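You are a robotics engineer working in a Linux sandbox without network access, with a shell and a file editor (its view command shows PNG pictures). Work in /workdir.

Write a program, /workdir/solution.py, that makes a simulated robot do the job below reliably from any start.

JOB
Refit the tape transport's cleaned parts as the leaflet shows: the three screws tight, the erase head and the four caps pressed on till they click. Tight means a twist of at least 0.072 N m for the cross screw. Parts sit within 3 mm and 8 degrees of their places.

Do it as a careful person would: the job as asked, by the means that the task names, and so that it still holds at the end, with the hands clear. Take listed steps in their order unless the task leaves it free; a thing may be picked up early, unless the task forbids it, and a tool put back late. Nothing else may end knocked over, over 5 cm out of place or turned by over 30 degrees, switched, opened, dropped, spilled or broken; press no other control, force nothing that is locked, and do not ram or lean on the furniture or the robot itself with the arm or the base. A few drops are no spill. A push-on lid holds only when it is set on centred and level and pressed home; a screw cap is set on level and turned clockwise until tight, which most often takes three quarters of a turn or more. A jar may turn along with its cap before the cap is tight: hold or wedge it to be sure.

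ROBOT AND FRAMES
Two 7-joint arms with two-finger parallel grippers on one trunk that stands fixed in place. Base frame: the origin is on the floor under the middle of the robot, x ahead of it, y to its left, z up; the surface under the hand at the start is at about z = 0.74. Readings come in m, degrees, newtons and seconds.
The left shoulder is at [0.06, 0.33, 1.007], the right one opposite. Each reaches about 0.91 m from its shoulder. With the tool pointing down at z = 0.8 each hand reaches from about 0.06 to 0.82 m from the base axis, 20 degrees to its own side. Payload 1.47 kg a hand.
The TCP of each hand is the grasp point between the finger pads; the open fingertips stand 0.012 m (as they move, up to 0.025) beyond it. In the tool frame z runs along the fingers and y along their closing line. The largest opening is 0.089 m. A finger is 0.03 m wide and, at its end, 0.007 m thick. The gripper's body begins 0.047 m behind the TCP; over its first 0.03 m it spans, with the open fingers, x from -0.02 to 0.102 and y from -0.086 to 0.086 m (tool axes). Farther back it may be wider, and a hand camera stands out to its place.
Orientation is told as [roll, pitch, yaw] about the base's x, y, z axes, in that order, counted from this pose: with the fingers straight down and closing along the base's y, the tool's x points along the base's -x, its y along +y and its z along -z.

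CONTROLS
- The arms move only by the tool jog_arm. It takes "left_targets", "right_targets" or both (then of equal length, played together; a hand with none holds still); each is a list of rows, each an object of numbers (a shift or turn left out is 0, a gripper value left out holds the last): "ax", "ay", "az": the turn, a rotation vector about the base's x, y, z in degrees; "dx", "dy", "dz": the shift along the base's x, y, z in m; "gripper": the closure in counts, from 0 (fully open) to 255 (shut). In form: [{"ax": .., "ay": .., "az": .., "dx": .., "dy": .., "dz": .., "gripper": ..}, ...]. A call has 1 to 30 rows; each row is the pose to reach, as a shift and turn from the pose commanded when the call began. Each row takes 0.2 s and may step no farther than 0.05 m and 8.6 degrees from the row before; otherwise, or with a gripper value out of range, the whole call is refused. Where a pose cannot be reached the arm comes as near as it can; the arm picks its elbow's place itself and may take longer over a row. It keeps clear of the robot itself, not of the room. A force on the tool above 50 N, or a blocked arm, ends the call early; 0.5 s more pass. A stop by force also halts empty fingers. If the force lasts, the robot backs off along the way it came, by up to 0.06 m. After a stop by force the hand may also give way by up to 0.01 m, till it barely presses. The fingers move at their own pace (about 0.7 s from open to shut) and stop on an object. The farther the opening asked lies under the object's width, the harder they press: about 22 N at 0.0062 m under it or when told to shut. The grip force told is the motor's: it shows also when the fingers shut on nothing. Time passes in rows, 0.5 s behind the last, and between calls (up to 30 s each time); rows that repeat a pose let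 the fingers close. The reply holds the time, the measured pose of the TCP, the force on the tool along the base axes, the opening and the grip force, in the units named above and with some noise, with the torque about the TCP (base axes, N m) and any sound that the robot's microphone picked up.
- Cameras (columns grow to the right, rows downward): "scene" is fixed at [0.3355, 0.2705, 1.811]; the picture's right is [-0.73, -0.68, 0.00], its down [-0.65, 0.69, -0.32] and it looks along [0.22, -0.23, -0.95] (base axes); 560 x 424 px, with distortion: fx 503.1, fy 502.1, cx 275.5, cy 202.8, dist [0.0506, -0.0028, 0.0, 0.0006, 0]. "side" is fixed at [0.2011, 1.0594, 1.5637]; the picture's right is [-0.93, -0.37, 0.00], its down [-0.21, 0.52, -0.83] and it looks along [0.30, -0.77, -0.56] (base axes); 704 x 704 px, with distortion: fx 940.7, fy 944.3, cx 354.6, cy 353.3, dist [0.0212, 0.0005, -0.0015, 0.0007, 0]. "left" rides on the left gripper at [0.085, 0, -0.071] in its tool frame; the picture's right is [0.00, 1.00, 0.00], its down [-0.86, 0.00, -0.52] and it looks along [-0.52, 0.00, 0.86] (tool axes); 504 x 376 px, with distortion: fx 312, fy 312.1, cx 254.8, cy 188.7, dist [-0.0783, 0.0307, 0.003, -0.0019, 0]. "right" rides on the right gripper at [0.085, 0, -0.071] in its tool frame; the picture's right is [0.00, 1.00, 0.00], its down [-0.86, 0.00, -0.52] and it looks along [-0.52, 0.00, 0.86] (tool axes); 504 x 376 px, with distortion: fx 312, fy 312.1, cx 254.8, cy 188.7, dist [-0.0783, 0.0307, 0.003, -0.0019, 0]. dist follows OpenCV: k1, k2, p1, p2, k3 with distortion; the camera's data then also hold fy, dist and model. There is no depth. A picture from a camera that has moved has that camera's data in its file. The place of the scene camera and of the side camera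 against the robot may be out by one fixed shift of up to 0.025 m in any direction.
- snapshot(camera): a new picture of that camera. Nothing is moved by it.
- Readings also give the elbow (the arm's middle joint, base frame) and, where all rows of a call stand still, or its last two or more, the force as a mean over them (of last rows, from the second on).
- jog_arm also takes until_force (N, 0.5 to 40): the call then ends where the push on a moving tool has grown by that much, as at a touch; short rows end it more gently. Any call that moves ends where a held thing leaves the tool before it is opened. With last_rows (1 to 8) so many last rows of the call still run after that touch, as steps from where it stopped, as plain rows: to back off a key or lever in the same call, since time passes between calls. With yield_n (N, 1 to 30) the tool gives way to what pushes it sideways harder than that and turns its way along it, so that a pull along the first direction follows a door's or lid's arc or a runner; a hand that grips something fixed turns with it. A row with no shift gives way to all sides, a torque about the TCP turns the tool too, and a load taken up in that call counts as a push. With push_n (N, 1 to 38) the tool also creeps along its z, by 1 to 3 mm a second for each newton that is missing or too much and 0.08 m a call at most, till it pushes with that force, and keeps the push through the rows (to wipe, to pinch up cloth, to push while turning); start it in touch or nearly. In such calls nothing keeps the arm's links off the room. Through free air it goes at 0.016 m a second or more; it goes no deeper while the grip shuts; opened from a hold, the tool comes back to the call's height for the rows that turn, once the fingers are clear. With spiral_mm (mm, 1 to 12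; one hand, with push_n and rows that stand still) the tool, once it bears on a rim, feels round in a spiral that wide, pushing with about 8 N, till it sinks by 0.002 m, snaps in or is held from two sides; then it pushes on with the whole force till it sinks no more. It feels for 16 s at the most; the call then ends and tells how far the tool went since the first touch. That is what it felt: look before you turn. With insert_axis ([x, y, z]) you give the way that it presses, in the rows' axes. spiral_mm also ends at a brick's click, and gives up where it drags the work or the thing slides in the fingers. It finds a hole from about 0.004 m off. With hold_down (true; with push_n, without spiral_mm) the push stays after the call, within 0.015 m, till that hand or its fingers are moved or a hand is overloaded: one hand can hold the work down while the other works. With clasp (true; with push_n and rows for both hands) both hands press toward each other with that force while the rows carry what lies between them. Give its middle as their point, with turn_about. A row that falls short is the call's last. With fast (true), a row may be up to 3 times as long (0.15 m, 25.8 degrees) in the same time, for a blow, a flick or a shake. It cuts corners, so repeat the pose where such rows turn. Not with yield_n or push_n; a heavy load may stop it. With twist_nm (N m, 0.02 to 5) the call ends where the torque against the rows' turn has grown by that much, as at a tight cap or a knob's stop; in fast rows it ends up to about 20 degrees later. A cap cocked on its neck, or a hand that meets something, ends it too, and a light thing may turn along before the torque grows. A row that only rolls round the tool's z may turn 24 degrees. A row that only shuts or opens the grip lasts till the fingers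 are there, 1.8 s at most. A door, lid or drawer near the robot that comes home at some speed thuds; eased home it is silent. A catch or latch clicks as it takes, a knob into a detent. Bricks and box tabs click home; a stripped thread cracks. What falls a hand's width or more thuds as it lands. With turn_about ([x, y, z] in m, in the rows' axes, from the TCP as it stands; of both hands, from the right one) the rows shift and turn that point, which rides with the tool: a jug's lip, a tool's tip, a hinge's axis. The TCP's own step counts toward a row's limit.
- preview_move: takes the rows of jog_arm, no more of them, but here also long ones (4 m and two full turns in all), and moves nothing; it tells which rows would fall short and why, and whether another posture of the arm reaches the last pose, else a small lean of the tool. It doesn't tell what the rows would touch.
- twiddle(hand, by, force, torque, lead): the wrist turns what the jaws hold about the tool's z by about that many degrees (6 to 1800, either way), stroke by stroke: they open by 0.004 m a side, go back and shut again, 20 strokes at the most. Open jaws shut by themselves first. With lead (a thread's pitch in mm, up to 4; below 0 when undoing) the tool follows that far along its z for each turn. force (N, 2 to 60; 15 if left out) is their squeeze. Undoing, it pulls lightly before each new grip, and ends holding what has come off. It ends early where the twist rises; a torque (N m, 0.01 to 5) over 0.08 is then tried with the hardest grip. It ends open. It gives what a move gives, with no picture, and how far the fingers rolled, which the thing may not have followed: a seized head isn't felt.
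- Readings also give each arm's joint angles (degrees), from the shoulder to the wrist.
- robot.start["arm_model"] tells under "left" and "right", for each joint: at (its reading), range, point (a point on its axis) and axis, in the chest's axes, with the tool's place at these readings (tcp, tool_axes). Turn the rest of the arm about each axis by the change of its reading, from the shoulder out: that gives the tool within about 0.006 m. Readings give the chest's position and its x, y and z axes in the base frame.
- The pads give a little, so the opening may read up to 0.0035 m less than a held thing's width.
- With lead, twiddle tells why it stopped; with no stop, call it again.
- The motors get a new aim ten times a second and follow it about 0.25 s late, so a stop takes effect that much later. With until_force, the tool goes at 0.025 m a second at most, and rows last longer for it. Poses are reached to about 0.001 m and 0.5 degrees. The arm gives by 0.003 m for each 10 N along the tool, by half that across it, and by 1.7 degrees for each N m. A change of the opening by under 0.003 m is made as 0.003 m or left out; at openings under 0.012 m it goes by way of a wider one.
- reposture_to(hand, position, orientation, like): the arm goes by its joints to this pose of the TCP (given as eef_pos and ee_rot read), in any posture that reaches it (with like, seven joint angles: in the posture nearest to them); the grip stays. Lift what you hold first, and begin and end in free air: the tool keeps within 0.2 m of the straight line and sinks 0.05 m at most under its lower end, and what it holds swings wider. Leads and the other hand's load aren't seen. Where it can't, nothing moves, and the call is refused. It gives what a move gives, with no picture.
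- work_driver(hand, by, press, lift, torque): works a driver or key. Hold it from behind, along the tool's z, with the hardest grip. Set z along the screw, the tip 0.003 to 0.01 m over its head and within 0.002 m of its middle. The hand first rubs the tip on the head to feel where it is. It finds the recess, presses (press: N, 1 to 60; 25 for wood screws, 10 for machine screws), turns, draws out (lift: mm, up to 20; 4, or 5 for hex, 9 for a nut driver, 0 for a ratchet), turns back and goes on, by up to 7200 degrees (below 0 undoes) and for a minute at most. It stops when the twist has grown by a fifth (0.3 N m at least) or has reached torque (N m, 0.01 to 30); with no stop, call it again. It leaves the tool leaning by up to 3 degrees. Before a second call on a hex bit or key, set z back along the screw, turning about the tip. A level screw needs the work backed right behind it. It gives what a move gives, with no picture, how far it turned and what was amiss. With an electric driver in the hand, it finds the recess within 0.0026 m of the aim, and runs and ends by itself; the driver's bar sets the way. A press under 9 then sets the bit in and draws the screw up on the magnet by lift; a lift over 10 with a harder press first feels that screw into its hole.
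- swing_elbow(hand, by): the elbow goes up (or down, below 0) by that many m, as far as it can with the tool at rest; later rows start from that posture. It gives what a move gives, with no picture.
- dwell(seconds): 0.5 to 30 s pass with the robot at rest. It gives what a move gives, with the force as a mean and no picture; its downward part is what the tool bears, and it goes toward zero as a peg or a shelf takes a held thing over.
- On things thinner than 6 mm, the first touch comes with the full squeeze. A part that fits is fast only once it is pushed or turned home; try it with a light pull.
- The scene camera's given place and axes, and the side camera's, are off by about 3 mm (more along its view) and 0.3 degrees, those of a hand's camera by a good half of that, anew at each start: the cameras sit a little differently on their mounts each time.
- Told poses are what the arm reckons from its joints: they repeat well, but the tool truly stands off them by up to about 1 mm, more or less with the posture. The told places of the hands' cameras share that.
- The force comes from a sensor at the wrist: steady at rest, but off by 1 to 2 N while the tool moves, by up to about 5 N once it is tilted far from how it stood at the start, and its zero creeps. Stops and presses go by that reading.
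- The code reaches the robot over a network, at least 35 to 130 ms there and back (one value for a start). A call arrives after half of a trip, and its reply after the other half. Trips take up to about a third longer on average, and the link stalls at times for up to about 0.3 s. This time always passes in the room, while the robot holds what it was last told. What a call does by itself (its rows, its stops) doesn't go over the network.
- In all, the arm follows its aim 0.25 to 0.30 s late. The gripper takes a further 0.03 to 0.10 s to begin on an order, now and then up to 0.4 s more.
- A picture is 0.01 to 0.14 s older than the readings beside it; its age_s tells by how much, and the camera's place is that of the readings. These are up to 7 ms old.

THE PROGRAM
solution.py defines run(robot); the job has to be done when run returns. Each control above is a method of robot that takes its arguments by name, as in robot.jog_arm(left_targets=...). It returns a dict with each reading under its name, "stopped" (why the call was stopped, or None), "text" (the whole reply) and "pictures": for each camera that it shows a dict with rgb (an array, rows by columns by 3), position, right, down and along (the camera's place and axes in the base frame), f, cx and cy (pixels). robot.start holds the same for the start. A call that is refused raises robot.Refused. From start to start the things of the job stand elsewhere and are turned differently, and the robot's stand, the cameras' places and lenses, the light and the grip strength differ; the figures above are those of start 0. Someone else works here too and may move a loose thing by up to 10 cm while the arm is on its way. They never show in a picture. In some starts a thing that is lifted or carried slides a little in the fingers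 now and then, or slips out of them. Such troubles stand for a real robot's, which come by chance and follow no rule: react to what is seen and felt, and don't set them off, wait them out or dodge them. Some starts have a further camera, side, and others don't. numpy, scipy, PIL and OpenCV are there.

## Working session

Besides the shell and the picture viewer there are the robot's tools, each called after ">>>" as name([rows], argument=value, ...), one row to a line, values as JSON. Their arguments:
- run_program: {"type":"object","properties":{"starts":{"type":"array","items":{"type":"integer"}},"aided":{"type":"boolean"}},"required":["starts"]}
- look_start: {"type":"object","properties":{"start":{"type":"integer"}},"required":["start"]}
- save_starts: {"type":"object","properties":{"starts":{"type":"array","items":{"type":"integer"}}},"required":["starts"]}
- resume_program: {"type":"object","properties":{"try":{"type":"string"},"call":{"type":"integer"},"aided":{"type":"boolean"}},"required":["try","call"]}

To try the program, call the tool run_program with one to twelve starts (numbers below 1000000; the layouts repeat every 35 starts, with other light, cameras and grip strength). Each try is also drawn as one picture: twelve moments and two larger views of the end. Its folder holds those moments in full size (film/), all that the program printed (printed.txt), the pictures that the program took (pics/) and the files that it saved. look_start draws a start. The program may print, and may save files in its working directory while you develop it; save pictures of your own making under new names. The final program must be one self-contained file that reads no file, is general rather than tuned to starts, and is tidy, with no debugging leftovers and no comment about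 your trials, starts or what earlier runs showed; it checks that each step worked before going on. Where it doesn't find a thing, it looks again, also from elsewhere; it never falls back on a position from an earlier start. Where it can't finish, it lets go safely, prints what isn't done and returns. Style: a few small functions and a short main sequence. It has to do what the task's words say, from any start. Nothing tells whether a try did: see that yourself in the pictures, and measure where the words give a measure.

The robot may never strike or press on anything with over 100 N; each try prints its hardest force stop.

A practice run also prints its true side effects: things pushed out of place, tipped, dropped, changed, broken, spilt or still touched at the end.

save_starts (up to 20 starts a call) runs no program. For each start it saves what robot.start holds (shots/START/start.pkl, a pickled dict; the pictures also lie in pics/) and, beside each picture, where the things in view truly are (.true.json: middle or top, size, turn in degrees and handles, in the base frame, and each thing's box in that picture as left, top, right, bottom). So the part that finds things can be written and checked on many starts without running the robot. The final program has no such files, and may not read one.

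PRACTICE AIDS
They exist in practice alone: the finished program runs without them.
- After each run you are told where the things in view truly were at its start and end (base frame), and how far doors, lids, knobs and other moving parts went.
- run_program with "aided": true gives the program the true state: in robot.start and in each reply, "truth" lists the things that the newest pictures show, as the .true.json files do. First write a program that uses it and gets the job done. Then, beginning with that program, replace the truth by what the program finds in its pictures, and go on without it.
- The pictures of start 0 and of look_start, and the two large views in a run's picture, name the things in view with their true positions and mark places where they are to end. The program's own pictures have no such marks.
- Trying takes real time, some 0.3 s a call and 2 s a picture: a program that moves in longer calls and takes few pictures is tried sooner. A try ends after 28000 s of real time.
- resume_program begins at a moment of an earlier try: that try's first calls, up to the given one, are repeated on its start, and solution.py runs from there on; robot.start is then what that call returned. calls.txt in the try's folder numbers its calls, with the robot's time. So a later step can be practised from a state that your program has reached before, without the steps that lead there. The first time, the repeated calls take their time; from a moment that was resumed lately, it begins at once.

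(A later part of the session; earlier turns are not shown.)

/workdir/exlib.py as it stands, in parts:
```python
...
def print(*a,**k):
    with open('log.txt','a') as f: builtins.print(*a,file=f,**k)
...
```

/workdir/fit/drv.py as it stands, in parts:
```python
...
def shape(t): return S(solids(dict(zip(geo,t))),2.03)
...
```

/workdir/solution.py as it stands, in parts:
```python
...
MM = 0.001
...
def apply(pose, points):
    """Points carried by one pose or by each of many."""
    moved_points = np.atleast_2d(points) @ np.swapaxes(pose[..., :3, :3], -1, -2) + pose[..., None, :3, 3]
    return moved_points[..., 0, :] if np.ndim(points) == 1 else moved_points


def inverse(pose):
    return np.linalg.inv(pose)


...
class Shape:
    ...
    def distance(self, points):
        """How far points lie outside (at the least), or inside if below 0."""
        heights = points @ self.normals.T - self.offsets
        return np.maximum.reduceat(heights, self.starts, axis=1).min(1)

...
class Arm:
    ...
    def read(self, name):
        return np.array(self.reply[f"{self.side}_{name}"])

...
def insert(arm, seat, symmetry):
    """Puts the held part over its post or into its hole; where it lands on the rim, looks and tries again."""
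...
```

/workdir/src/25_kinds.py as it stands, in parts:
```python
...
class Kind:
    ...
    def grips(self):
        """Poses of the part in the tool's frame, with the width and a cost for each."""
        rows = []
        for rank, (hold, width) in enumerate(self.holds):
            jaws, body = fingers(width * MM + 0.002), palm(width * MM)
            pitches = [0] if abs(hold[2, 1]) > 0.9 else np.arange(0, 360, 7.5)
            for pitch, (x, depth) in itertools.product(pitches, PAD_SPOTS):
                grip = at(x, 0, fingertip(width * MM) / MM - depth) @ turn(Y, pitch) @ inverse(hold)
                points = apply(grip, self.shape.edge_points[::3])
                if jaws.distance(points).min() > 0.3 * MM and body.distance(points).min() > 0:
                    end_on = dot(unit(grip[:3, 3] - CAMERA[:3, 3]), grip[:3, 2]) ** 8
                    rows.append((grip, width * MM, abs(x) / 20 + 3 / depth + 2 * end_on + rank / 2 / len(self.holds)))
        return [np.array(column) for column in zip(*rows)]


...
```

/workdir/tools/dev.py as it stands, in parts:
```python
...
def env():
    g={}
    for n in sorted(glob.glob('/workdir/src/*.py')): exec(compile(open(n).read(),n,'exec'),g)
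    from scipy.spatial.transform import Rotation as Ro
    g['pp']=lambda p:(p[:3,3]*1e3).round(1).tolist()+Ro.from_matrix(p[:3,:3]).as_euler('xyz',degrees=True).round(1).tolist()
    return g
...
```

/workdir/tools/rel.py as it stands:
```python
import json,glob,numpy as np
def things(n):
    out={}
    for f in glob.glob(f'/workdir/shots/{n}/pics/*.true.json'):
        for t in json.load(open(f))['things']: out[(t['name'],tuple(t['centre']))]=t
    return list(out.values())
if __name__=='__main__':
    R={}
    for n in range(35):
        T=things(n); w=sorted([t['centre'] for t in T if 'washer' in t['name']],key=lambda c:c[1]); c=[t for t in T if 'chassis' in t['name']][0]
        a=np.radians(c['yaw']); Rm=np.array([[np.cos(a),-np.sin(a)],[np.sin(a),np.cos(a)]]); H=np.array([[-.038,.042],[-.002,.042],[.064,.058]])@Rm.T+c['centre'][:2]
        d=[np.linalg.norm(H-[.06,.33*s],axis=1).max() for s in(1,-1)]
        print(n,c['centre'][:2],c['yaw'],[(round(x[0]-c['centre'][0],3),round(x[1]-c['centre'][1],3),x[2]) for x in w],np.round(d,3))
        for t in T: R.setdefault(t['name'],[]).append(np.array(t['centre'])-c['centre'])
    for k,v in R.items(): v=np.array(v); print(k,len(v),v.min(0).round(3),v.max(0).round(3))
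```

```bash
cd /workdir; cat dev/trace.py dev/round1.py tools/variants.py mk.sh; grep -n '!!' mock/3/log.txt | head -20
```

```text
# ================================================================ development tracing
import builtins, pickle, time, traceback, sys, warnings
warnings.simplefilter("ignore", UserWarning)
np.set_printoptions(suppress=True, linewidth=200, precision=4)
DEV = dict(n=0, depth=0, t=0, calls=0, t0=time.time(), fits=[], quiet=0)


def log(*a):
    with open("log.txt", "a") as f:
        builtins.print(f"{DEV['t']:7.1f} #{DEV['calls']:<4d}" + " " * DEV["depth"], *a, file=f)


def pp(p):
    return (p[:3, 3] * 1e3).round(1).tolist() + Rotation.from_matrix(p[:3, :3]).as_euler("xyz", degrees=True).round(1).tolist()


def dd(a, b):
    d = difference(a, b)
    return (d[:3] * 1e3).round(1).tolist() + np.degrees(d[3:]).round(1).tolist()


NAMES = {id(v): k for k, v in list(globals().items()) if isinstance(v, Shape)}
NAMES.update({id(k.shape): k.name for k in LOOSE_KINDS})


def brief(x):
    if isinstance(x, (Seat, Kind)):
        return x.name
    if isinstance(x, Arm):
        return x.side[0].upper()
    if isinstance(x, Thing):
        return f"<{x.kind.name} {pp(x.pose)} {np.round(getattr(x, 'note', ()), 2).tolist()}>"
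    if isinstance(x, np.ndarray):
        return str(pp(x)) if x.shape == (4, 4) else str((x * 1e3).round(1).tolist()) if x.size < 7 else "arr"
    if isinstance(x, (tuple, list)):
        return "(" + ", ".join(brief(v) for v in x[:6]) + ")"
    if isinstance(x, (float, np.floating)):
        return f"{x:.4g}"
    return str(x) if isinstance(x, (int, str, bool, np.bool_)) or x is None else "."


def traced(name, owner=None, show=True):
    inner = getattr(owner, name) if owner else globals()[name]

    def outer(*a, **k):
        log(name, *[brief(x) for x in a] if show else [], *[f"{n}={brief(v)}" for n, v in k.items()])
        DEV["depth"] += 1
        c0 = time.process_time()
        try:
            out = inner(*a, **k)
            cpu = time.process_time() - c0
            if out is not None or cpu > 20:
                log("->", brief(out), f"cpu {cpu:.0f}" * (cpu > 3))
            return out
        except Exception as e:
            if not getattr(e, "told", 0):
                log("!!", type(e).__name__, e, "" if isinstance(e, Trouble) else traceback.format_exc(limit=-4))
                e.told = 1
            raise
        finally:
            DEV["depth"] -= 1
    setattr(owner, name, outer) if owner else globals().__setitem__(name, outer)


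def _call(self, control, _inner=Arm.call, **k):
    out = _inner(self, control, **k)
    DEV["t"] = self.reply["t"]
    DEV["calls"] += 1
    text = " | ".join(l for l in self.reply["text"].split("\n") if not l.startswith(("left_", "right_", "t:", "chest", "left joints", "right joints")))
    text = text.replace("the force on the tool changed by as much as was asked; the commanded pose now lies on the row's line, as far along as the tool got", "FORCE")
    opts = {n: v for n, v in k.items() if not n.endswith("targets") and n not in ("hand", "position", "orientation", "like")}
    rows = k.get(self.side + "_targets", [])
    if text or opts or out or (rows and "gripper" in rows[0] and len(rows) == 2) or abs(self.read("contact_force")).max() > 6:
        log(f". {self.side[0].upper()} {control[:4]} {len(rows)} {opts} {(self.read('eef_pos') * 1e3).round(1).tolist()} F{self.read('contact_force').tolist()} T{self.read('wrist_torque').tolist()} w{self.width * 1e3:.1f}/{self.read('finger_force')}", text[:400])
    with open("moves.txt", "a") as f:
        builtins.print(DEV["t"], DEV["calls"], self.side[0], control, len(rows), pp(self.pose), self.read("joint angles").tolist(), self.read("contact_force").tolist(), self.width, round(time.time() - DEV["t0"]), file=f)
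    return out


def _look(self, _inner=Arm.look):
    snapshot, got = self.robot.snapshot, {}

    class Spy:
        def snapshot(_, **k):
            got.update(snapshot(**k))
            return got
    robot, self.robot = self.robot, Spy()
    try:
        view = _inner(self)
    finally:
        self.robot = robot
    DEV["calls"] += 1
    view.n = DEV["n"]
    DEV["n"] += 1
    d = {k: v for k, v in self.reply.items() if k != "pictures"}
    d.update(pictures=got["pictures"], tool=self.pose, width=self.width, side=self.side, mount=self.mount, held=self.held and (self.held.kind.name, self.held.pose))
    if self.bench:
        b = self.bench
        d["bench"] = dict(mat=b.mat, chassis=b.chassis, loose=[(t.kind.name, t.pose) for t in b.loose], fitted=[(s.name, t.pose) for s, t in b.fitted.items()])
    pickle.dump(d, open(f"snap_{view.n:03d}_{self.side[0]}.pkl", "wb"))
    return view


def _best_fit(shape, guesses, views, *a, _inner=best_fit, **k):
    pose, agreement = _inner(shape, guesses, views, *a, **k)
    if not DEV["quiet"]:
        log(f"fit {NAMES.get(id(shape))} v{[getattr(v, 'n', -1) for v in views]} moved {dd(guesses[0], pose)} agree {agreement.mean():.2f} n{len(agreement)}")
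        with open("fits.pkl", "ab") as f:
            pickle.dump((NAMES.get(id(shape)), [getattr(v, "n", -1) for v in views], guesses[0], pose), f)
    return pose, agreement


def _recognise(*a, _inner=recognise):
    DEV["quiet"] += 1
    try:
        return _inner(*a)
    finally:
        DEV["quiet"] -= 1


def _take_stock(bench, views, _inner=take_stock):
    c0 = time.process_time()
    _inner(bench, views)
    log("stock v", views[0].n, "chassis", pp(bench.chassis), "missing", [k.name for k in LOOSE_KINDS for _ in range(bench.missing(k))], f"cpu {time.process_time() - c0:.0f}")


def _run(robot, _inner=run):
    try:
        _inner(robot)
    except Exception:
        log("CRASH", traceback.format_exc(limit=-5))
        builtins.print("CRASH")
    log("end; real", round(time.time() - DEV["t0"]), "cpu", round(time.process_time()))


Arm.call, Arm.look, best_fit, recognise, take_stock, run = _call, _look, _best_fit, _recognise, _take_stock, _run
for _name in "survey inspect locate plan pick clear_way lay_down insert press sight_seat recover refit hand_over stow_driver gauge tighten stroke finish tighten_screws choose_worker drag sight_driver".split():
    if _name in globals():
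        traced(_name)


# ================================================================ development variants
BUDGET, ATTEMPTS = 45 * 60, 3
VARIANTS = VARIANT_TABLE


class TimeUp(Exception):
    pass


def _budget(self, control, _inner=Arm.call, **k):
    if time.time() - DEV["t0"] > BUDGET:
        raise TimeUp()
    return _inner(self, control, **k)


Arm.call = _budget


def run(robot):
    variant = VARIANTS.get(tuple(robot.start["left_eef_pos"]), "parts")
    log("variant", variant)
    bench = set_up(robot)
    log("mounts", [dd(CAMERA, arm.mount) for arm in bench.arms], "mat", pp(bench.mat))
    survey(bench)
    worker, way = choose_worker(bench)
    steps = [lambda: drag(bench, way)] * bool(way.any())
    steps += [lambda seat=seat: refit(bench, seat) for seat in [DRUM_SEAT, AUDIO_SEAT, *SCREW_SEATS]]
    steps += [lambda: tighten_screws(bench, worker)] * (variant == "driver")
    steps += [lambda seat=seat: refit(bench, seat) for seat in LATER_SEATS]
    try:
        for step in steps:
            try:
                step()
            except (Trouble, robot.Refused, KeyError) as trouble:
                log("STEP FAILED", repr(trouble))
                print("failed:", trouble)
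        for arm in bench.arms:
            arm.park()
    except TimeUp:
        print("time up")
"""python tools/variants.py dev/roundN.py driver:1,2,3 other:4 -> /tmp/variant.py"""
import sys,pickle
T={tuple(pickle.load(open(f'/workdir/shots/{n}/start.pkl','rb'))['left_eef_pos']):a.split(':')[0] for a in sys.argv[2:] for n in a.split(':')[1].split(',')}
open('/tmp/variant.py','w').write(open(sys.argv[1]).read().replace('VARIANT_TABLE',repr(T)))
# sh mk.sh dev [extra files] | sh mk.sh final
if [ "$1" = final ]; then cat src/*.py | grep -v '# dev$' > solution.py
else shift; cat src/*.py "$@" dev/trace.py > ${OUT:-solution.py}; fi
314:  672.6 #477    !! Trouble the fingers did not find the supply reel 
331:  728.8 #530    !! Trouble the fingers did not find the supply reel 
349:  783.8 #583    !! Trouble the fingers did not find the supply reel 
355:  821.3 #622   !! Trouble the fingers did not find the supply reel 
368:  836.2 #634    !! Trouble the fingers met something beside the take-up reel 
384:  888.2 #685    !! Trouble the fingers met something beside the take-up reel 
```

```bash
cd /workdir; sed -n 300,390p mock/3/log.txt | cut -c1-330; cat tools/mock.py
```

```text
  657.9 #465    -> ([683.7, -29.9, 779.9, 0.0, 0.0, 2.2], -0.216, 0.06542) 
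  657.9 #465  refit . supply reel
  657.9 #465   locate . supply reel
  657.9 #465    inspect . supply reel [692.1, 176.1, 758.9]
  662.5 #469     . L jog_ 2 {} [696.5, 224.0, 805.5] F[0.0, 0.0, 0.0] T[0.0, 0.0, 0.0] w88.8/0 
  663.7 #471     -> <supply reel [692.1, 176.0, 747.9, 0.0, -0.0, -32.0] [0.44, 2.96, 1.0]> 
  663.7 #471    -> <supply reel [692.1, 176.0, 747.9, 0.0, -0.0, -32.0] [0.44, 2.96, 1.0]> 
  663.7 #471   plan . <supply reel [692.1, 176.0, 747.9, 0.0, -0.0, -32.0] [0.44, 2.96, 1.0]> (supply reel) 0
  663.7 #471    -> (L, [692.1, 176.0, 778.9, 180.0, -0.0, -17.0], <supply reel [-0.0, 0.0, 31.0, 180.0, 0.0, 180.0] []>, 0.0191, 0.0281, supply reel) 
  663.7 #471   pick <supply reel [692.1, 176.0, 747.9, 0.0, -0.0, -32.0] [0.44, 2.96, 1.0]> L [692.1, 176.0, 778.9, 180.0, -0.0, -17.0] <supply reel [-0.0, 0.0, 31.0, 180.0, 0.0, 180.0] []> 0.0191 0.0281
  669.4 #474    . L jog_ 10 {'until_force': 5} [692.1, 176.0, 782.9] F[0.0, 0.0, 0.0] T[0.0, 0.0, 0.0] w28.2/0 
  670.6 #475    . L jog_ 6 {'until_force': 3} [692.1, 176.0, 780.1] F[0.0, 0.0, 0.0] T[0.0, 0.0, 0.0] w28.2/0 
  671.6 #476    . L jog_ 2 {} [692.1, 176.0, 780.1] F[0.0, 0.0, 0.0] T[0.0, 0.0, 0.0] w29.5/0 
  672.6 #477    . L jog_ 2 {} [692.1, 176.0, 780.1] F[0.0, 0.0, 0.0] T[0.0, 0.0, 0.0] w38.7/0 
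  672.6 #477    !! Trouble the fingers did not find the supply reel 
  672.6 #477   recover .
  675.2 #478    survey .
  710.1 #516     stock v 92 chassis [624.1, 15.1, 779.5, 0.0, -0.1, 2.0] missing [] cpu 18
  710.1 #516     -> None cpu 27
  710.1 #516    -> None cpu 27
  710.1 #516   locate . supply reel
  710.1 #516    inspect . supply reel [692.1, 176.1, 758.9]
  719.7 #524     -> <supply reel [692.1, 176.0, 747.9, 0.0, -0.0, -10.3] [0.49, 2.92, 1.0]> 
  719.7 #524    -> <supply reel [692.1, 176.0, 747.9, 0.0, -0.0, -10.3] [0.49, 2.92, 1.0]> 
  719.7 #524   plan . <supply reel [692.1, 176.0, 747.9, 0.0, -0.0, -10.3] [0.49, 2.92, 1.0]> (supply reel) 0.5
  719.7 #524    -> (L, [692.1, 176.0, 778.9, 180.0, -0.0, -10.3], <supply reel [-0.0, 0.0, 31.0, 180.0, 0.0, 180.0] []>, 0.0191, 0.0281, supply reel) 
  719.7 #524   pick <supply reel [692.1, 176.0, 747.9, 0.0, -0.0, -10.3] [0.49, 2.92, 1.0]> L [692.1, 176.0, 778.9, 180.0, -0.0, -10.3] <supply reel [-0.0, 0.0, 31.0, 180.0, 0.0, 180.0] []> 0.0191 0.0281
  725.6 #527    . L jog_ 10 {'until_force': 5} [692.1, 176.0, 782.8] F[0.0, 0.0, 0.0] T[0.0, 0.0, 0.0] w28.2/0 
  726.8 #528    . L jog_ 6 {'until_force': 3} [692.1, 176.0, 780.0] F[0.0, 0.0, 0.0] T[0.0, 0.0, 0.0] w28.2/0 
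  727.8 #529    . L jog_ 2 {} [692.1, 176.0, 780.0] F[0.0, 0.0, 0.0] T[0.0, 0.0, 0.0] w29.3/0 
  728.8 #530    . L jog_ 2 {} [692.1, 176.0, 780.0] F[0.0, 0.0, 0.0] T[0.0, 0.0, 0.0] w38.3/0 
  728.8 #530    !! Trouble the fingers did not find the supply reel 
  728.8 #530   recover .
  731.4 #531    survey .
  766.3 #569     stock v 106 chassis [624.1, 15.1, 779.4, -0.0, -0.0, 2.0] missing [] cpu 18
  766.3 #569     -> None cpu 27
  766.3 #569    -> None cpu 27
  766.3 #569   locate . supply reel
  766.3 #569    inspect . supply reel [692.1, 176.2, 758.9]
  773.7 #575     . L jog_ 2 {} [645.3, 162.9, 805.2] F[0.0, 0.0, 0.0] T[0.0, 0.0, 0.0] w88.8/0 
  774.9 #577     -> <supply reel [692.0, 176.1, 747.9, 0.0, -0.0, -34.5] [0.45, 2.97, 1.0]> 
  774.9 #577    -> <supply reel [692.0, 176.1, 747.9, 0.0, -0.0, -34.5] [0.45, 2.97, 1.0]> 
  774.9 #577   plan . <supply reel [692.0, 176.1, 747.9, 0.0, -0.0, -34.5] [0.45, 2.97, 1.0]> (supply reel) 1
  774.9 #577    -> (L, [692.0, 176.1, 778.9, 180.0, -0.0, -19.5], <supply reel [-0.0, 0.0, 31.0, 180.0, 0.0, 180.0] []>, 0.0191, 0.0281, supply reel) 
  774.9 #577   pick <supply reel [692.0, 176.1, 747.9, 0.0, -0.0, -34.5] [0.45, 2.97, 1.0]> L [692.0, 176.1, 778.9, 180.0, -0.0, -19.5] <supply reel [-0.0, 0.0, 31.0, 180.0, 0.0, 180.0] []> 0.0191 0.0281
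  780.6 #580    . L jog_ 10 {'until_force': 5} [692.0, 176.1, 782.9] F[0.0, 0.0, 0.0] T[0.0, 0.0, 0.0] w28.2/0 
  781.8 #581    . L jog_ 6 {'until_force': 3} [692.0, 176.1, 780.1] F[0.0, 0.0, 0.0] T[0.0, 0.0, 0.0] w28.2/0 
  782.8 #582    . L jog_ 2 {} [692.0, 176.1, 780.1] F[0.0, 0.0, 0.0] T[0.0, 0.0, 0.0] w29.1/0 
  783.8 #583    . L jog_ 2 {} [692.0, 176.1, 780.1] F[0.0, 0.0, 0.0] T[0.0, 0.0, 0.0] w38.0/0 
  783.8 #583    !! Trouble the fingers did not find the supply reel 
  783.8 #583   recover .
  786.4 #584    survey .
  821.3 #622     stock v 120 chassis [624.1, 15.0, 779.4, -0.0, -0.0, 2.0] missing [] cpu 19
  821.3 #622     -> None cpu 28
  821.3 #622    -> None cpu 28
  821.3 #622   !! Trouble the fingers did not find the supply reel 
  821.3 #622  STEP FAILED Trouble(Trouble('the fingers did not find the supply reel'))
  821.3 #622  refit . take-up reel
  821.3 #622   locate . take-up reel
  821.3 #622    inspect . take-up reel [703.1, 275.1, 758.9]
  828.5 #628     . L jog_ 2 {} [690.8, 228.0, 805.4] F[0.0, 0.0, 0.0] T[0.0, 0.0, 0.0] w88.8/0 
  829.7 #630     -> <take-up reel [703.0, 275.0, 747.9, 0.0, -0.0, 114.3] [0.59, 2.99, 1.0]> 
  829.7 #630    -> <take-up reel [703.0, 275.0, 747.9, 0.0, -0.0, 114.3] [0.59, 2.99, 1.0]> 
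  829.7 #630   plan . <take-up reel [703.0, 275.0, 747.9, 0.0, -0.0, 114.3] [0.59, 2.99, 1.0]> (take-up reel) 0
  829.7 #630    -> (L, [701.2, 275.2, 778.8, -180.0, -7.5, -5.7], <take-up reel [-2.2, 0.0, 30.9, 180.0, 7.5, 180.0] []>, 0.0191, 0.0281, take-up reel) 
  829.7 #630   pick <take-up reel [703.0, 275.0, 747.9, 0.0, -0.0, 114.3] [0.59, 2.99, 1.0]> L [701.2, 275.2, 778.8, -180.0, -7.5, -5.7] <take-up reel [-2.2, 0.0, 30.9, 180.0, 7.5, 180.0] []> 0.0191 0.0281
  835.2 #633    . L jog_ 10 {'until_force': 5} [701.2, 275.2, 782.7] F[0.0, 0.0, 0.0] T[0.0, 0.0, 0.0] w28.2/0 
  836.2 #634    . L jog_ 6 {'until_force': 3} [701.2, 275.2, 781.5] F[0.0, 0.0, 0.0] T[0.0, 0.0, 0.0] w28.2/0 
  836.2 #634    !! Trouble the fingers met something beside the take-up reel 
  836.2 #634   recover .
  838.8 #635    survey .
  873.3 #673     stock v 134 chassis [624.1, 15.0, 779.3, 0.0, -0.0, 2.0] missing [] cpu 20
  873.3 #673     -> None cpu 29
  873.3 #673    -> None cpu 29
  873.3 #673   locate . take-up reel
  873.3 #673    inspect . take-up reel [703.1, 275.1, 758.9]
  880.5 #679     . L jog_ 2 {} [690.6, 228.5, 805.4] F[0.0, 0.0, 0.0] T[0.0, 0.0, 0.0] w88.8/0 
  881.7 #681     -> <take-up reel [703.0, 275.0, 747.9, 0.0, -0.0, 150.1] [0.58, 2.99, 1.0]> 
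  881.7 #681    -> <take-up reel [703.0, 275.0, 747.9, 0.0, -0.0, 150.1] [0.58, 2.99, 1.0]> 
  881.7 #681   plan . <take-up reel [703.0, 275.0, 747.9, 0.0, -0.0, 150.1] [0.58, 2.99, 1.0]> (take-up reel) 0.5
  881.7 #681    -> (L, [701.2, 275.0, 778.8, -180.0, -7.5, 0.1], <take-up reel [-2.2, 0.0, 30.9, 180.0, 7.5, 180.0] []>, 0.0191, 0.0281, take-up reel) 
  881.7 #681   pick <take-up reel [703.0, 275.0, 747.9, 0.0, -0.0, 150.1] [0.58, 2.99, 1.0]> L [701.2, 275.0, 778.8, -180.0, -7.5, 0.1] <take-up reel [-2.2, 0.0, 30.9, 180.0, 7.5, 180.0] []> 0.0191 0.0281
  887.2 #684    . L jog_ 10 {'until_force': 5} [701.2, 275.0, 782.8] F[0.0, 0.0, 0.0] T[0.0, 0.0, 0.0] w28.2/0 
  888.2 #685    . L jog_ 6 {'until_force': 3} [701.2, 275.0, 781.5] F[0.0, 0.0, 0.0] T[0.0, 0.0, 0.0] w28.2/0 
  888.2 #685    !! Trouble the fingers met something beside the take-up reel 
  888.2 #685   recover .
  890.8 #686    survey .
"""Offline stand-in for the robot: kinematics, a crude renderer and trivial contact rules (for finding program errors only)."""
import warnings; warnings.simplefilter("ignore")
import sys,os,time,pickle,traceback
sys.path.insert(0,'/workdir/tools')
from dev import *
from rel import things
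M=env(); globals().update({k:v for k,v in M.items() if k[0]!='_' and k not in('np','cv2','side','run')})
MATC=np.array([.80,1,.72])*80
def rgb(t): gm=np.exp(np.log(88)+t[2]); return np.array([gm*np.exp(t[0]-.11),gm,gm*np.exp(t[1]-.28)])-8
COL={c:rgb(m) for c,(m,_) in TINTS.items()}; COL[0]=rgb((.19,.03,.2)); COL['mat']=rgb((0,0,0)); COL['wood']=rgb(WOOD); COL['hole']=np.array([15.,15,15])
class Refused(Exception): pass
class Obj:
    def __init__(s,kind,pose): s.kind,s.shape,s.pose,s.seat,s.turned,s.clicked=kind,kind.shape,pose,None,0,False
class Robot:
    Refused=Refused
    def __init__(s,n,seed=0):
        s.rng=np.random.default_rng(seed+n); T=things(n%35); s.t=0; s.calls=0; s.pics=0; s.notes=[]
        st=pickle.load(open(f'/workdir/shots/{n%35}/start.pkl','rb')); s.cam=st['pictures']['left']; s.start=dict(st)
        w=sorted([t['centre'] for t in T if 'washer' in t['name']],key=lambda c:c[1]); c=[t for t in T if 'chassis' in t['name']][0]
        cand=[shift([w[0][0]+.011,w[0][1]-dy,MAT_TOP]) for dy in(.19,.25)]
        s.mat=cand[0] if len(w)>1 and abs(w[1][1]-w[0][1]-.06)<.01 else min(cand,key=lambda m:abs(m[1,3]-c['centre'][1]))
        s.chassis=shift([*c['centre'][:2],PLATE_TOP])@turn(Z,c['yaw']); s.bare=Bench(s.mat).bare; s.objs=[Obj(SCREWDRIVER,s.mat@RAILS)]
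        for t in T:
            k=[k for k in LOOSE_KINDS if k.name in t['name']]
            if k: s.put(k[0],t['centre'],t['yaw'],turn(Y,90*round(t['tilt']/90)))
        for k in LOOSE_KINDS:
            while sum(o.kind is k for o in s.objs)<k.count:
                p=s.mat[:3,3]+np.r_[s.rng.uniform(-.25,.12),s.rng.uniform(-.44,.48),0]; r=s.relief().widened(22)
                if r.under(p)-s.bare.widened(-22).under(p)<.001: s.put(k,p,s.rng.uniform(0,360),k.rests[s.rng.integers(len(k.rests))])
        s.arm={a:Arm(s,a) for a in('left','right')}; s.pose={a:s.arm[a].pose for a in s.arm}; s.cmd=dict(s.pose); s.w={a:FULL for a in s.arm}; s.held={a:None for a in s.arm}
        s.mount={a:CAMERA@moved(np.eye(4),s.rng.normal(size=6)*[.001,.001,.001,.002,.002,.002]) for a in s.arm}; s.sound=''
        px=np.indices((376,504)).reshape(2,-1)[::-1].T.astype(float); c=s.cam
        f=cv2.undistortPoints(px[:,None],np.array([[c['f'],0,c['cx']],[0,c['fy'],c['cy']],[0,0,1]]),c['dist'])[:,0]; s.rays=np.float32(np.c_[f,np.ones(len(f))].reshape(376,504,3))
        s.chassis0=s.chassis.copy()
    def put(s,k,c,yaw,rest): s.objs.append(Obj(k,laid(k.shape,rest,np.array([[c[0],c[1],yaw,0,0]]),s.bare)[0]))
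    def note(s,x):
        if not s.notes or s.notes[-1]!=x: s.notes.append(x); print(f'   MOCK t={s.t:.0f}',x,flush=True)
    def relief(s,but=()): return s.bare.plus([(CHASSIS,s.chassis)]+[(o.shape,o.pose) for o in s.objs if o not in but])
    def reply(s,stopped=None):
        r=dict(stopped=stopped,t=round(s.t,1),text=s.sound); s.sound=''; s.calls+=1
        for a,p in s.pose.items():
            r[a+'_eef_pos']=p[:3,3].round(4); r[a+'_ee_rot']=Rotation.from_matrix((p@DOWN)[:3,:3]).as_euler('xyz',degrees=True).round(1); r[a+'_width']=round(s.w[a],4)
            r[a+'_joint angles']=s.arm[a].joints(p)[0].round(1); r[a+'_contact_force']=np.zeros(3); r[a+'_wrist_torque']=np.zeros(3); r[a+'_finger_force']=0
        return r
    def dwell(s,seconds): s.t+=seconds; return s.reply()
    def snapshot(s,camera):
        s.pics+=1; s.t+=.1; P=s.pose[camera]@s.mount[camera]; v=View(dict(s.cam,rgb=np.zeros((376,504,3),np.uint8)),P); R=s.rays@np.float32(P[:3,:3].T)
        depth=(TABLE_TOP-P[2,3])/np.minimum(R[...,2],-1e-3); img=np.empty((376,504,3),np.float32); img[:]=COL['wood']
        items=[(MAT,s.mat),(HOLDERS,s.mat),(CHASSIS,s.chassis)]+[(o.shape,o.pose) for o in s.objs]+[(f(round(s.w[a],4)),s.pose[a]) for a in s.arm for f in(fingers,palm)]
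        for shape,pose in items:
            back=inverse(pose); eye=apply(back,v.eye); ends=[*shape.starts[1:],len(shape.offsets)]
            for sol,a,b in zip(shape.solids,shape.starts,ends):
                C=apply(pose,np.vstack([sol[0][0],sol[1][0]])); d=(C-v.eye)@P[:3,2]
                if d.max()<.01: continue
                u=v.project(C); x0,y0,x1,y1=(0,0,504,376) if d.min()<.02 or shape.radius>.1 and np.ptp(C,axis=0).max()>.1 else np.clip([*(u.min(0)-3),*(u.max(0)+4)],0,[504,376,504,376]).astype(int)
                if x1<=x0 or y1<=y0: continue
                N=np.float32(shape.normals[a:b]@back[:3,:3]); room=np.float32(shape.offsets[a:b]-shape.normals[a:b]@eye); den=R[y0:y1,x0:x1]@N.T; t=room/(den+1e-12)
                tin=np.where(den<0,t,-9); f=tin.argmax(-1); tin=tin.max(-1); hit=(tin<np.where(den>0,t,9).min(-1))&(tin>.01)&(tin<depth[y0:y1,x0:x1])
                thin=np.linalg.norm(sol[0][0][-1]-sol[1][0][0])<.0002 and not sol[0][1]
                col=np.array([COL['hole'] if thin else COL['mat'] if shape is MAT else COL[BLACK]*.6 if len(shape.solids)==6 and shape.radius>.02 and not c and shape is not DRUM else COL[c] for _,c in sol])*(.55+.45*np.clip(N@[.15,.1,1],0,1)+.08*N[:,0])[:,None]
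                depth[y0:y1,x0:x1][hit]=tin[hit]; img[y0:y1,x0:x1][hit]=col[f[hit]]
        img=cv2.GaussianBlur(img,(0,0),.7)+s.rng.normal(size=img.shape)*1.5
        return dict(s.reply(),pictures={camera:dict(s.cam,rgb=np.uint8(np.clip(img,0,255)))})
    def reposture_to(s,hand,position,orientation,like):
        p=shift(position); p[:3,:3]=Rotation.from_euler('xyz',orientation,degrees=True).as_matrix(); s.pose[hand]=s.cmd[hand]=p@DOWN; s.t+=3; return s.reply()
    def seat_of(s,o):
        best=None
        for seat in [DRUM_SEAT,AUDIO_SEAT,*SCREW_SEATS,*LATER_SEATS]:
            h=s.chassis@seat.pose; p=o.pose
            if seat.kind is not o.kind or any(x.seat is seat for x in s.objs if x is not o): continue
            if p[2,2]<0 and len(o.kind.turns)>o.kind.fold: p=p@o.kind.turns[1]
            d=np.linalg.norm((p-h)[:2,3])
            if d<.008 and p[2,2]>.99: best=seat,h,d,(p-h)[2,3]
        return best
    def blocked(s,a,ground,last):
        "what the hand or its load is in touch with"
        p,o=s.pose[a],s.held[a] and s.held[a][0]
        if o is not None and o!='chassis':
            m=s.seat_of(o)
            if m:
                seat,h,d,z=m
                if d>.001 and z<seat.entry*MM-.0005: return 'rim'
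                if z<0:
                    if seat.clicks and not o.clicked: o.clicked=True; s.sound='heard: a click'
                    return 'seat'
            elif o.kind is SCREWDRIVER and s.screw_at(o):
                sc=s.screw_at(o); head=apply(sc.pose,.0193*Z)
                if o.pose[2,3]<head[2]-(.0025 if np.linalg.norm((o.pose[:3,3]-head)[:2])<.002 else 0): return 'screw'
            elif ground.clearance(apply(o.pose,o.shape.feet))<-.0003: return 'load'
        if ground.clearance(apply(p,fingers(round(s.w[a],4)).edge_points))<-.0008: return 'fingers'
        if ground.clearance(apply(p,body_points(round(s.w[a],4))))<0: return 'body'
        b='left' if a=='right' else 'right'
        if np.linalg.norm((p-s.pose[b])[:3,3])<.6:
            Q=apply(inverse(s.pose[b])@p,np.vstack([body_points(round(s.w[a],4)),fingers(round(s.w[a],4)).feet]))
            d=min(sh.distance(Q).min() for sh in(WRIST,palm(round(s.w[b],4)),fingers(round(s.w[b],4))))
            if d<.003: return 'other hand %.0f'%(d*1e3)
    def screw_at(s,o): return next((x for x in s.objs if x.kind is CROSS_SCREW and x.seat and np.linalg.norm((x.pose-o.pose)[:2,3])<.0045),None)
    def set(s,a,p):
        s.pose[a]=p
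        if s.held[a]:
            o,rel=s.held[a]
            if o=='chassis':
                new=shift(((p@rel)-s.chassis)[:3,3]*[1,1,0])
                for x in s.objs:
                    if x.seat: x.pose=new@x.pose
                s.chassis=new@s.chassis
            else: o.pose=p@rel
    def fingers_to(s,a,w):
        p=s.pose[a]; other=s.held['left' if a=='right' else 'right']
        if s.held[a] and w>s.w[a]+.002:
            o=s.held[a][0]; s.held[a]=None
            if o!='chassis' and not(other and other[0] is o):
                m=s.seat_of(o)
                if m and m[2]<.0012 and m[3]<m[0].entry*MM:
                    o.seat=m[0]; up=o.pose if o.pose[2,2]>0 else o.pose@o.kind.turns[1]; o.pose=raised(shift(m[1][:3,3])@turn(Z,swing(X,up[:3,0],Z)),0); s.note('seated '+m[0].name)
                else:
                    drop=s.relief([o]).clearance(apply(o.pose,o.shape.feet)); o.pose=raised(o.pose,-drop*1e3); s.note(f'laid {o.kind.name} drop {drop*1e3:.1f}')
        elif not s.held[a] and w<s.w[a]:
            for o in s.objs+['chassis']:
                shape,pose=(CHASSIS,s.chassis) if o=='chassis' else (o.shape,o.pose)
                Q=apply(inverse(p)@pose,np.vstack([shape.edge_points,shape.skin_points])); tip=fingertip(s.w[a])
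                for _ in range(2):
                    m=(abs(Q[:,0])<.0147)&(Q[:,2]<tip)&(Q[:,2]>tip-.038)&(abs(Q[:,1])<s.w[a]/2+.001)
                    if m.sum()>3: tip=fingertip(np.ptp(Q[m,1]))
                if m.sum()>3 and np.ptp(Q[m,1])>w:
                    if o!='chassis':
                        o.seat=None
                        if not(other and other[0] is o): o.pose=shift(-p[:3,1]*(Q[m,1].max()+Q[m,1].min())/2)@o.pose
                        pose=o.pose
                    s.held[a]=(o,inverse(p)@pose); w=np.ptp(Q[m,1])-.0006; break
        if s.held[a] and w<.003: return
        s.w[a]=w
    def work_driver(s,hand,by,press,lift,torque):
        sc=s.screw_at(s.held[hand][0]); s.t+=30; sc.turned=min(sc.turned+by,1350); sc.pose[2,3]=PLATE_TOP+sc.seat.pose[2,3]-.0029*sc.turned/1350
        return s.reply('the twist has grown' if sc.turned>=1350 else None)
    def jog_arm(s,left_targets=None,right_targets=None,until_force=None,push_n=None,twist_nm=None):
        a,rows=('left',left_targets) if left_targets else ('right',right_targets); base=s.cmd[a]; last=np.zeros(6); stopped=None
        if not 0<len(rows)<=30: raise Refused('rows')
        steps=[np.array([r.get(k,0) for k in('dx','dy','dz','ax','ay','az')])*[1,1,1,*[np.pi/180]*3] for r in rows]; goals=[moved(base,x) for x in steps]
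        for p,q in zip([base]+goals,goals):
            d=difference(p,q); pure=np.linalg.norm(np.cross(d[3:],p[:3,2]))<.003 and np.linalg.norm(d[:3])<1e-4
            if np.linalg.norm(d[:3])>.05 or np.degrees(np.linalg.norm(d[3:]))>(24.01 if pure else 8.6): raise Refused(f'step too long {d}')
        ground=s.relief([h[0] for h in s.held.values() if h]); noise=shift(s.rng.normal(size=3)*.0002) if abs(steps[-1]).max()>0 and not until_force else np.eye(4)
        if s.held[a] and s.held[a][0]=='chassis': ground=s.bare
        for r,q in zip(rows,goals):
            J,span=s.arm[a].joints(q); s.t+=max(.2,np.linalg.norm((q-s.cmd[a])[:3,3])/.025*bool(until_force))
            if span>.6489 or abs(J[6])>175 and s.pics>1 or abs(J[4])>175 or abs(J[0])>175: s.note(f'UNREACHABLE {a} {pp(q)} {J.round()} {span:.3f}'); break
            for p in between(s.cmd[a],q,.0004 if until_force else .01):
                was=s.pose[a]; s.set(a,noise@p); s.cmd[a]=p; b=s.blocked(a,ground,was)
                if b and until_force and p[2,3]<=was[2,3]+1e-4:
                    stopped='force'
                    if b not in('seat','screw'): s.note(f'touch {b}')
                    break
                if b and p[2,3]<was[2,3]+.0005 and np.linalg.norm((p-was)[:3,3])>.001: s.note(f'COLLISION {a} {b} at {pp(p)}')
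            if stopped: break
            if push_n and s.screw_at(s.held[a][0]):
                o=s.held[a][0]; sc=s.screw_at(o); deg=np.degrees(np.linalg.norm(steps[0][3:]))
                if o.pose[2,3]<apply(sc.pose,.0193*Z)[2]-.0015: sc.turned+=deg; sc.pose=raised(sc.pose,-deg/1350*2.9)
                if sc.turned>1350: stopped='twist'; s.note('tight '+sc.seat.name); break
            if 'gripper' in r: s.fingers_to(a,FULL*(1-r['gripper']/255))
        s.t+=.6; return s.reply(stopped)
if __name__=='__main__':
    src=open(sys.argv[1]).read()
    for n in map(int,sys.argv[2].split(',')):
        d=f'/workdir/mock/{n}'; os.system(f'rm -rf {d}; mkdir -p {d}'); os.chdir(d); r=Robot(n); G={'__name__':'solution'}; t0=time.process_time(); print('== layout',n,flush=True)
        exec(compile(src,'solution.py','exec'),G)
        try: G['run'](r)
        except Exception: traceback.print_exc(limit=-6,file=sys.stdout)
        print(f'== layout {n}: t={r.t:.0f} calls {r.calls} pics {r.pics} cpu {time.process_time()-t0:.0f} seated',sum(bool(o.seat) for o in r.objs),'of 19; tight',[round(o.turned) for o in r.objs if o.kind is CROSS_SCREW],'driver off',round(apart(r.objs[0].pose,r.mat@RAILS)*1e3),'chassis off',((r.chassis-r.chassis0)[:2,3]*1e3).round(),flush=True)
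```

```bash
cd /workdir; python - <<'E'
import re
p='src/25_kinds.py'; s=open(p).read()
s=s.replace("""                points = apply(grip, self.shape.edge_points[::3])
                if jaws.distance(points).min() > 0.3 * MM and body.distance(points).min() > 0:
""","""                points, tips = apply(grip, self.shape.edge_points[::3]), apply(inverse(grip), jaws.feet)
                gap = min(jaws.distance(points).min(), self.shape.distance(tips).min())
                if gap > 0.3 * MM and body.distance(points).min() > 0:
""")
open(p,'w').write(s)
E
cat > /tmp/t.py <<'E'
import sys; sys.path.insert(0,'tools')
from dev import *
import time
M=env()
for k in M['LOOSE_KINDS'][1:]:
    t=time.time(); g=k.grips; print(k.name,len(g[0]),round(time.time()-t,2))
k=M['SUPPLY_REEL']; g,w,c=k.grips
import numpy as np
for i in np.argsort(c)[:8]: print((g[i][:3,3]*1e3).round(1),g[i][2,2].round(2),c[i].round(2))
E
python /tmp/t.py; python tools/variants.py dev/round1.py driver:0,12,4,15,1; sh mk.sh dev /tmp/variant.py; python -c "import ast;ast.parse(open('solution.py').read())"
```

```text
head drum 4200 1.1
take-up reel 61 0.09
supply reel 61 0.06
audio head 846 0.34
idler wheel 384 0.1
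thrust washer 768 0.11
erase head 768 0.18
retaining cap 776 0.15
pinch roller 392 0.15
guide roller 776 0.21
screw 554 0.19
[-0.  0. 35.] -1.0 0.7
[ 4.4  0.  37.4] -0.97 0.79
[ 2.2  0.  37.9] -0.99 0.88
[19.  0. 32.] -0.71 0.95
[17.3  0.  33.5] -0.79 0.95
[15.5  0.  34.7] -0.87 0.95
[13.5  0.  35.7] -0.92 0.97
[11.4  0.  36.4] -0.97 1.01
```

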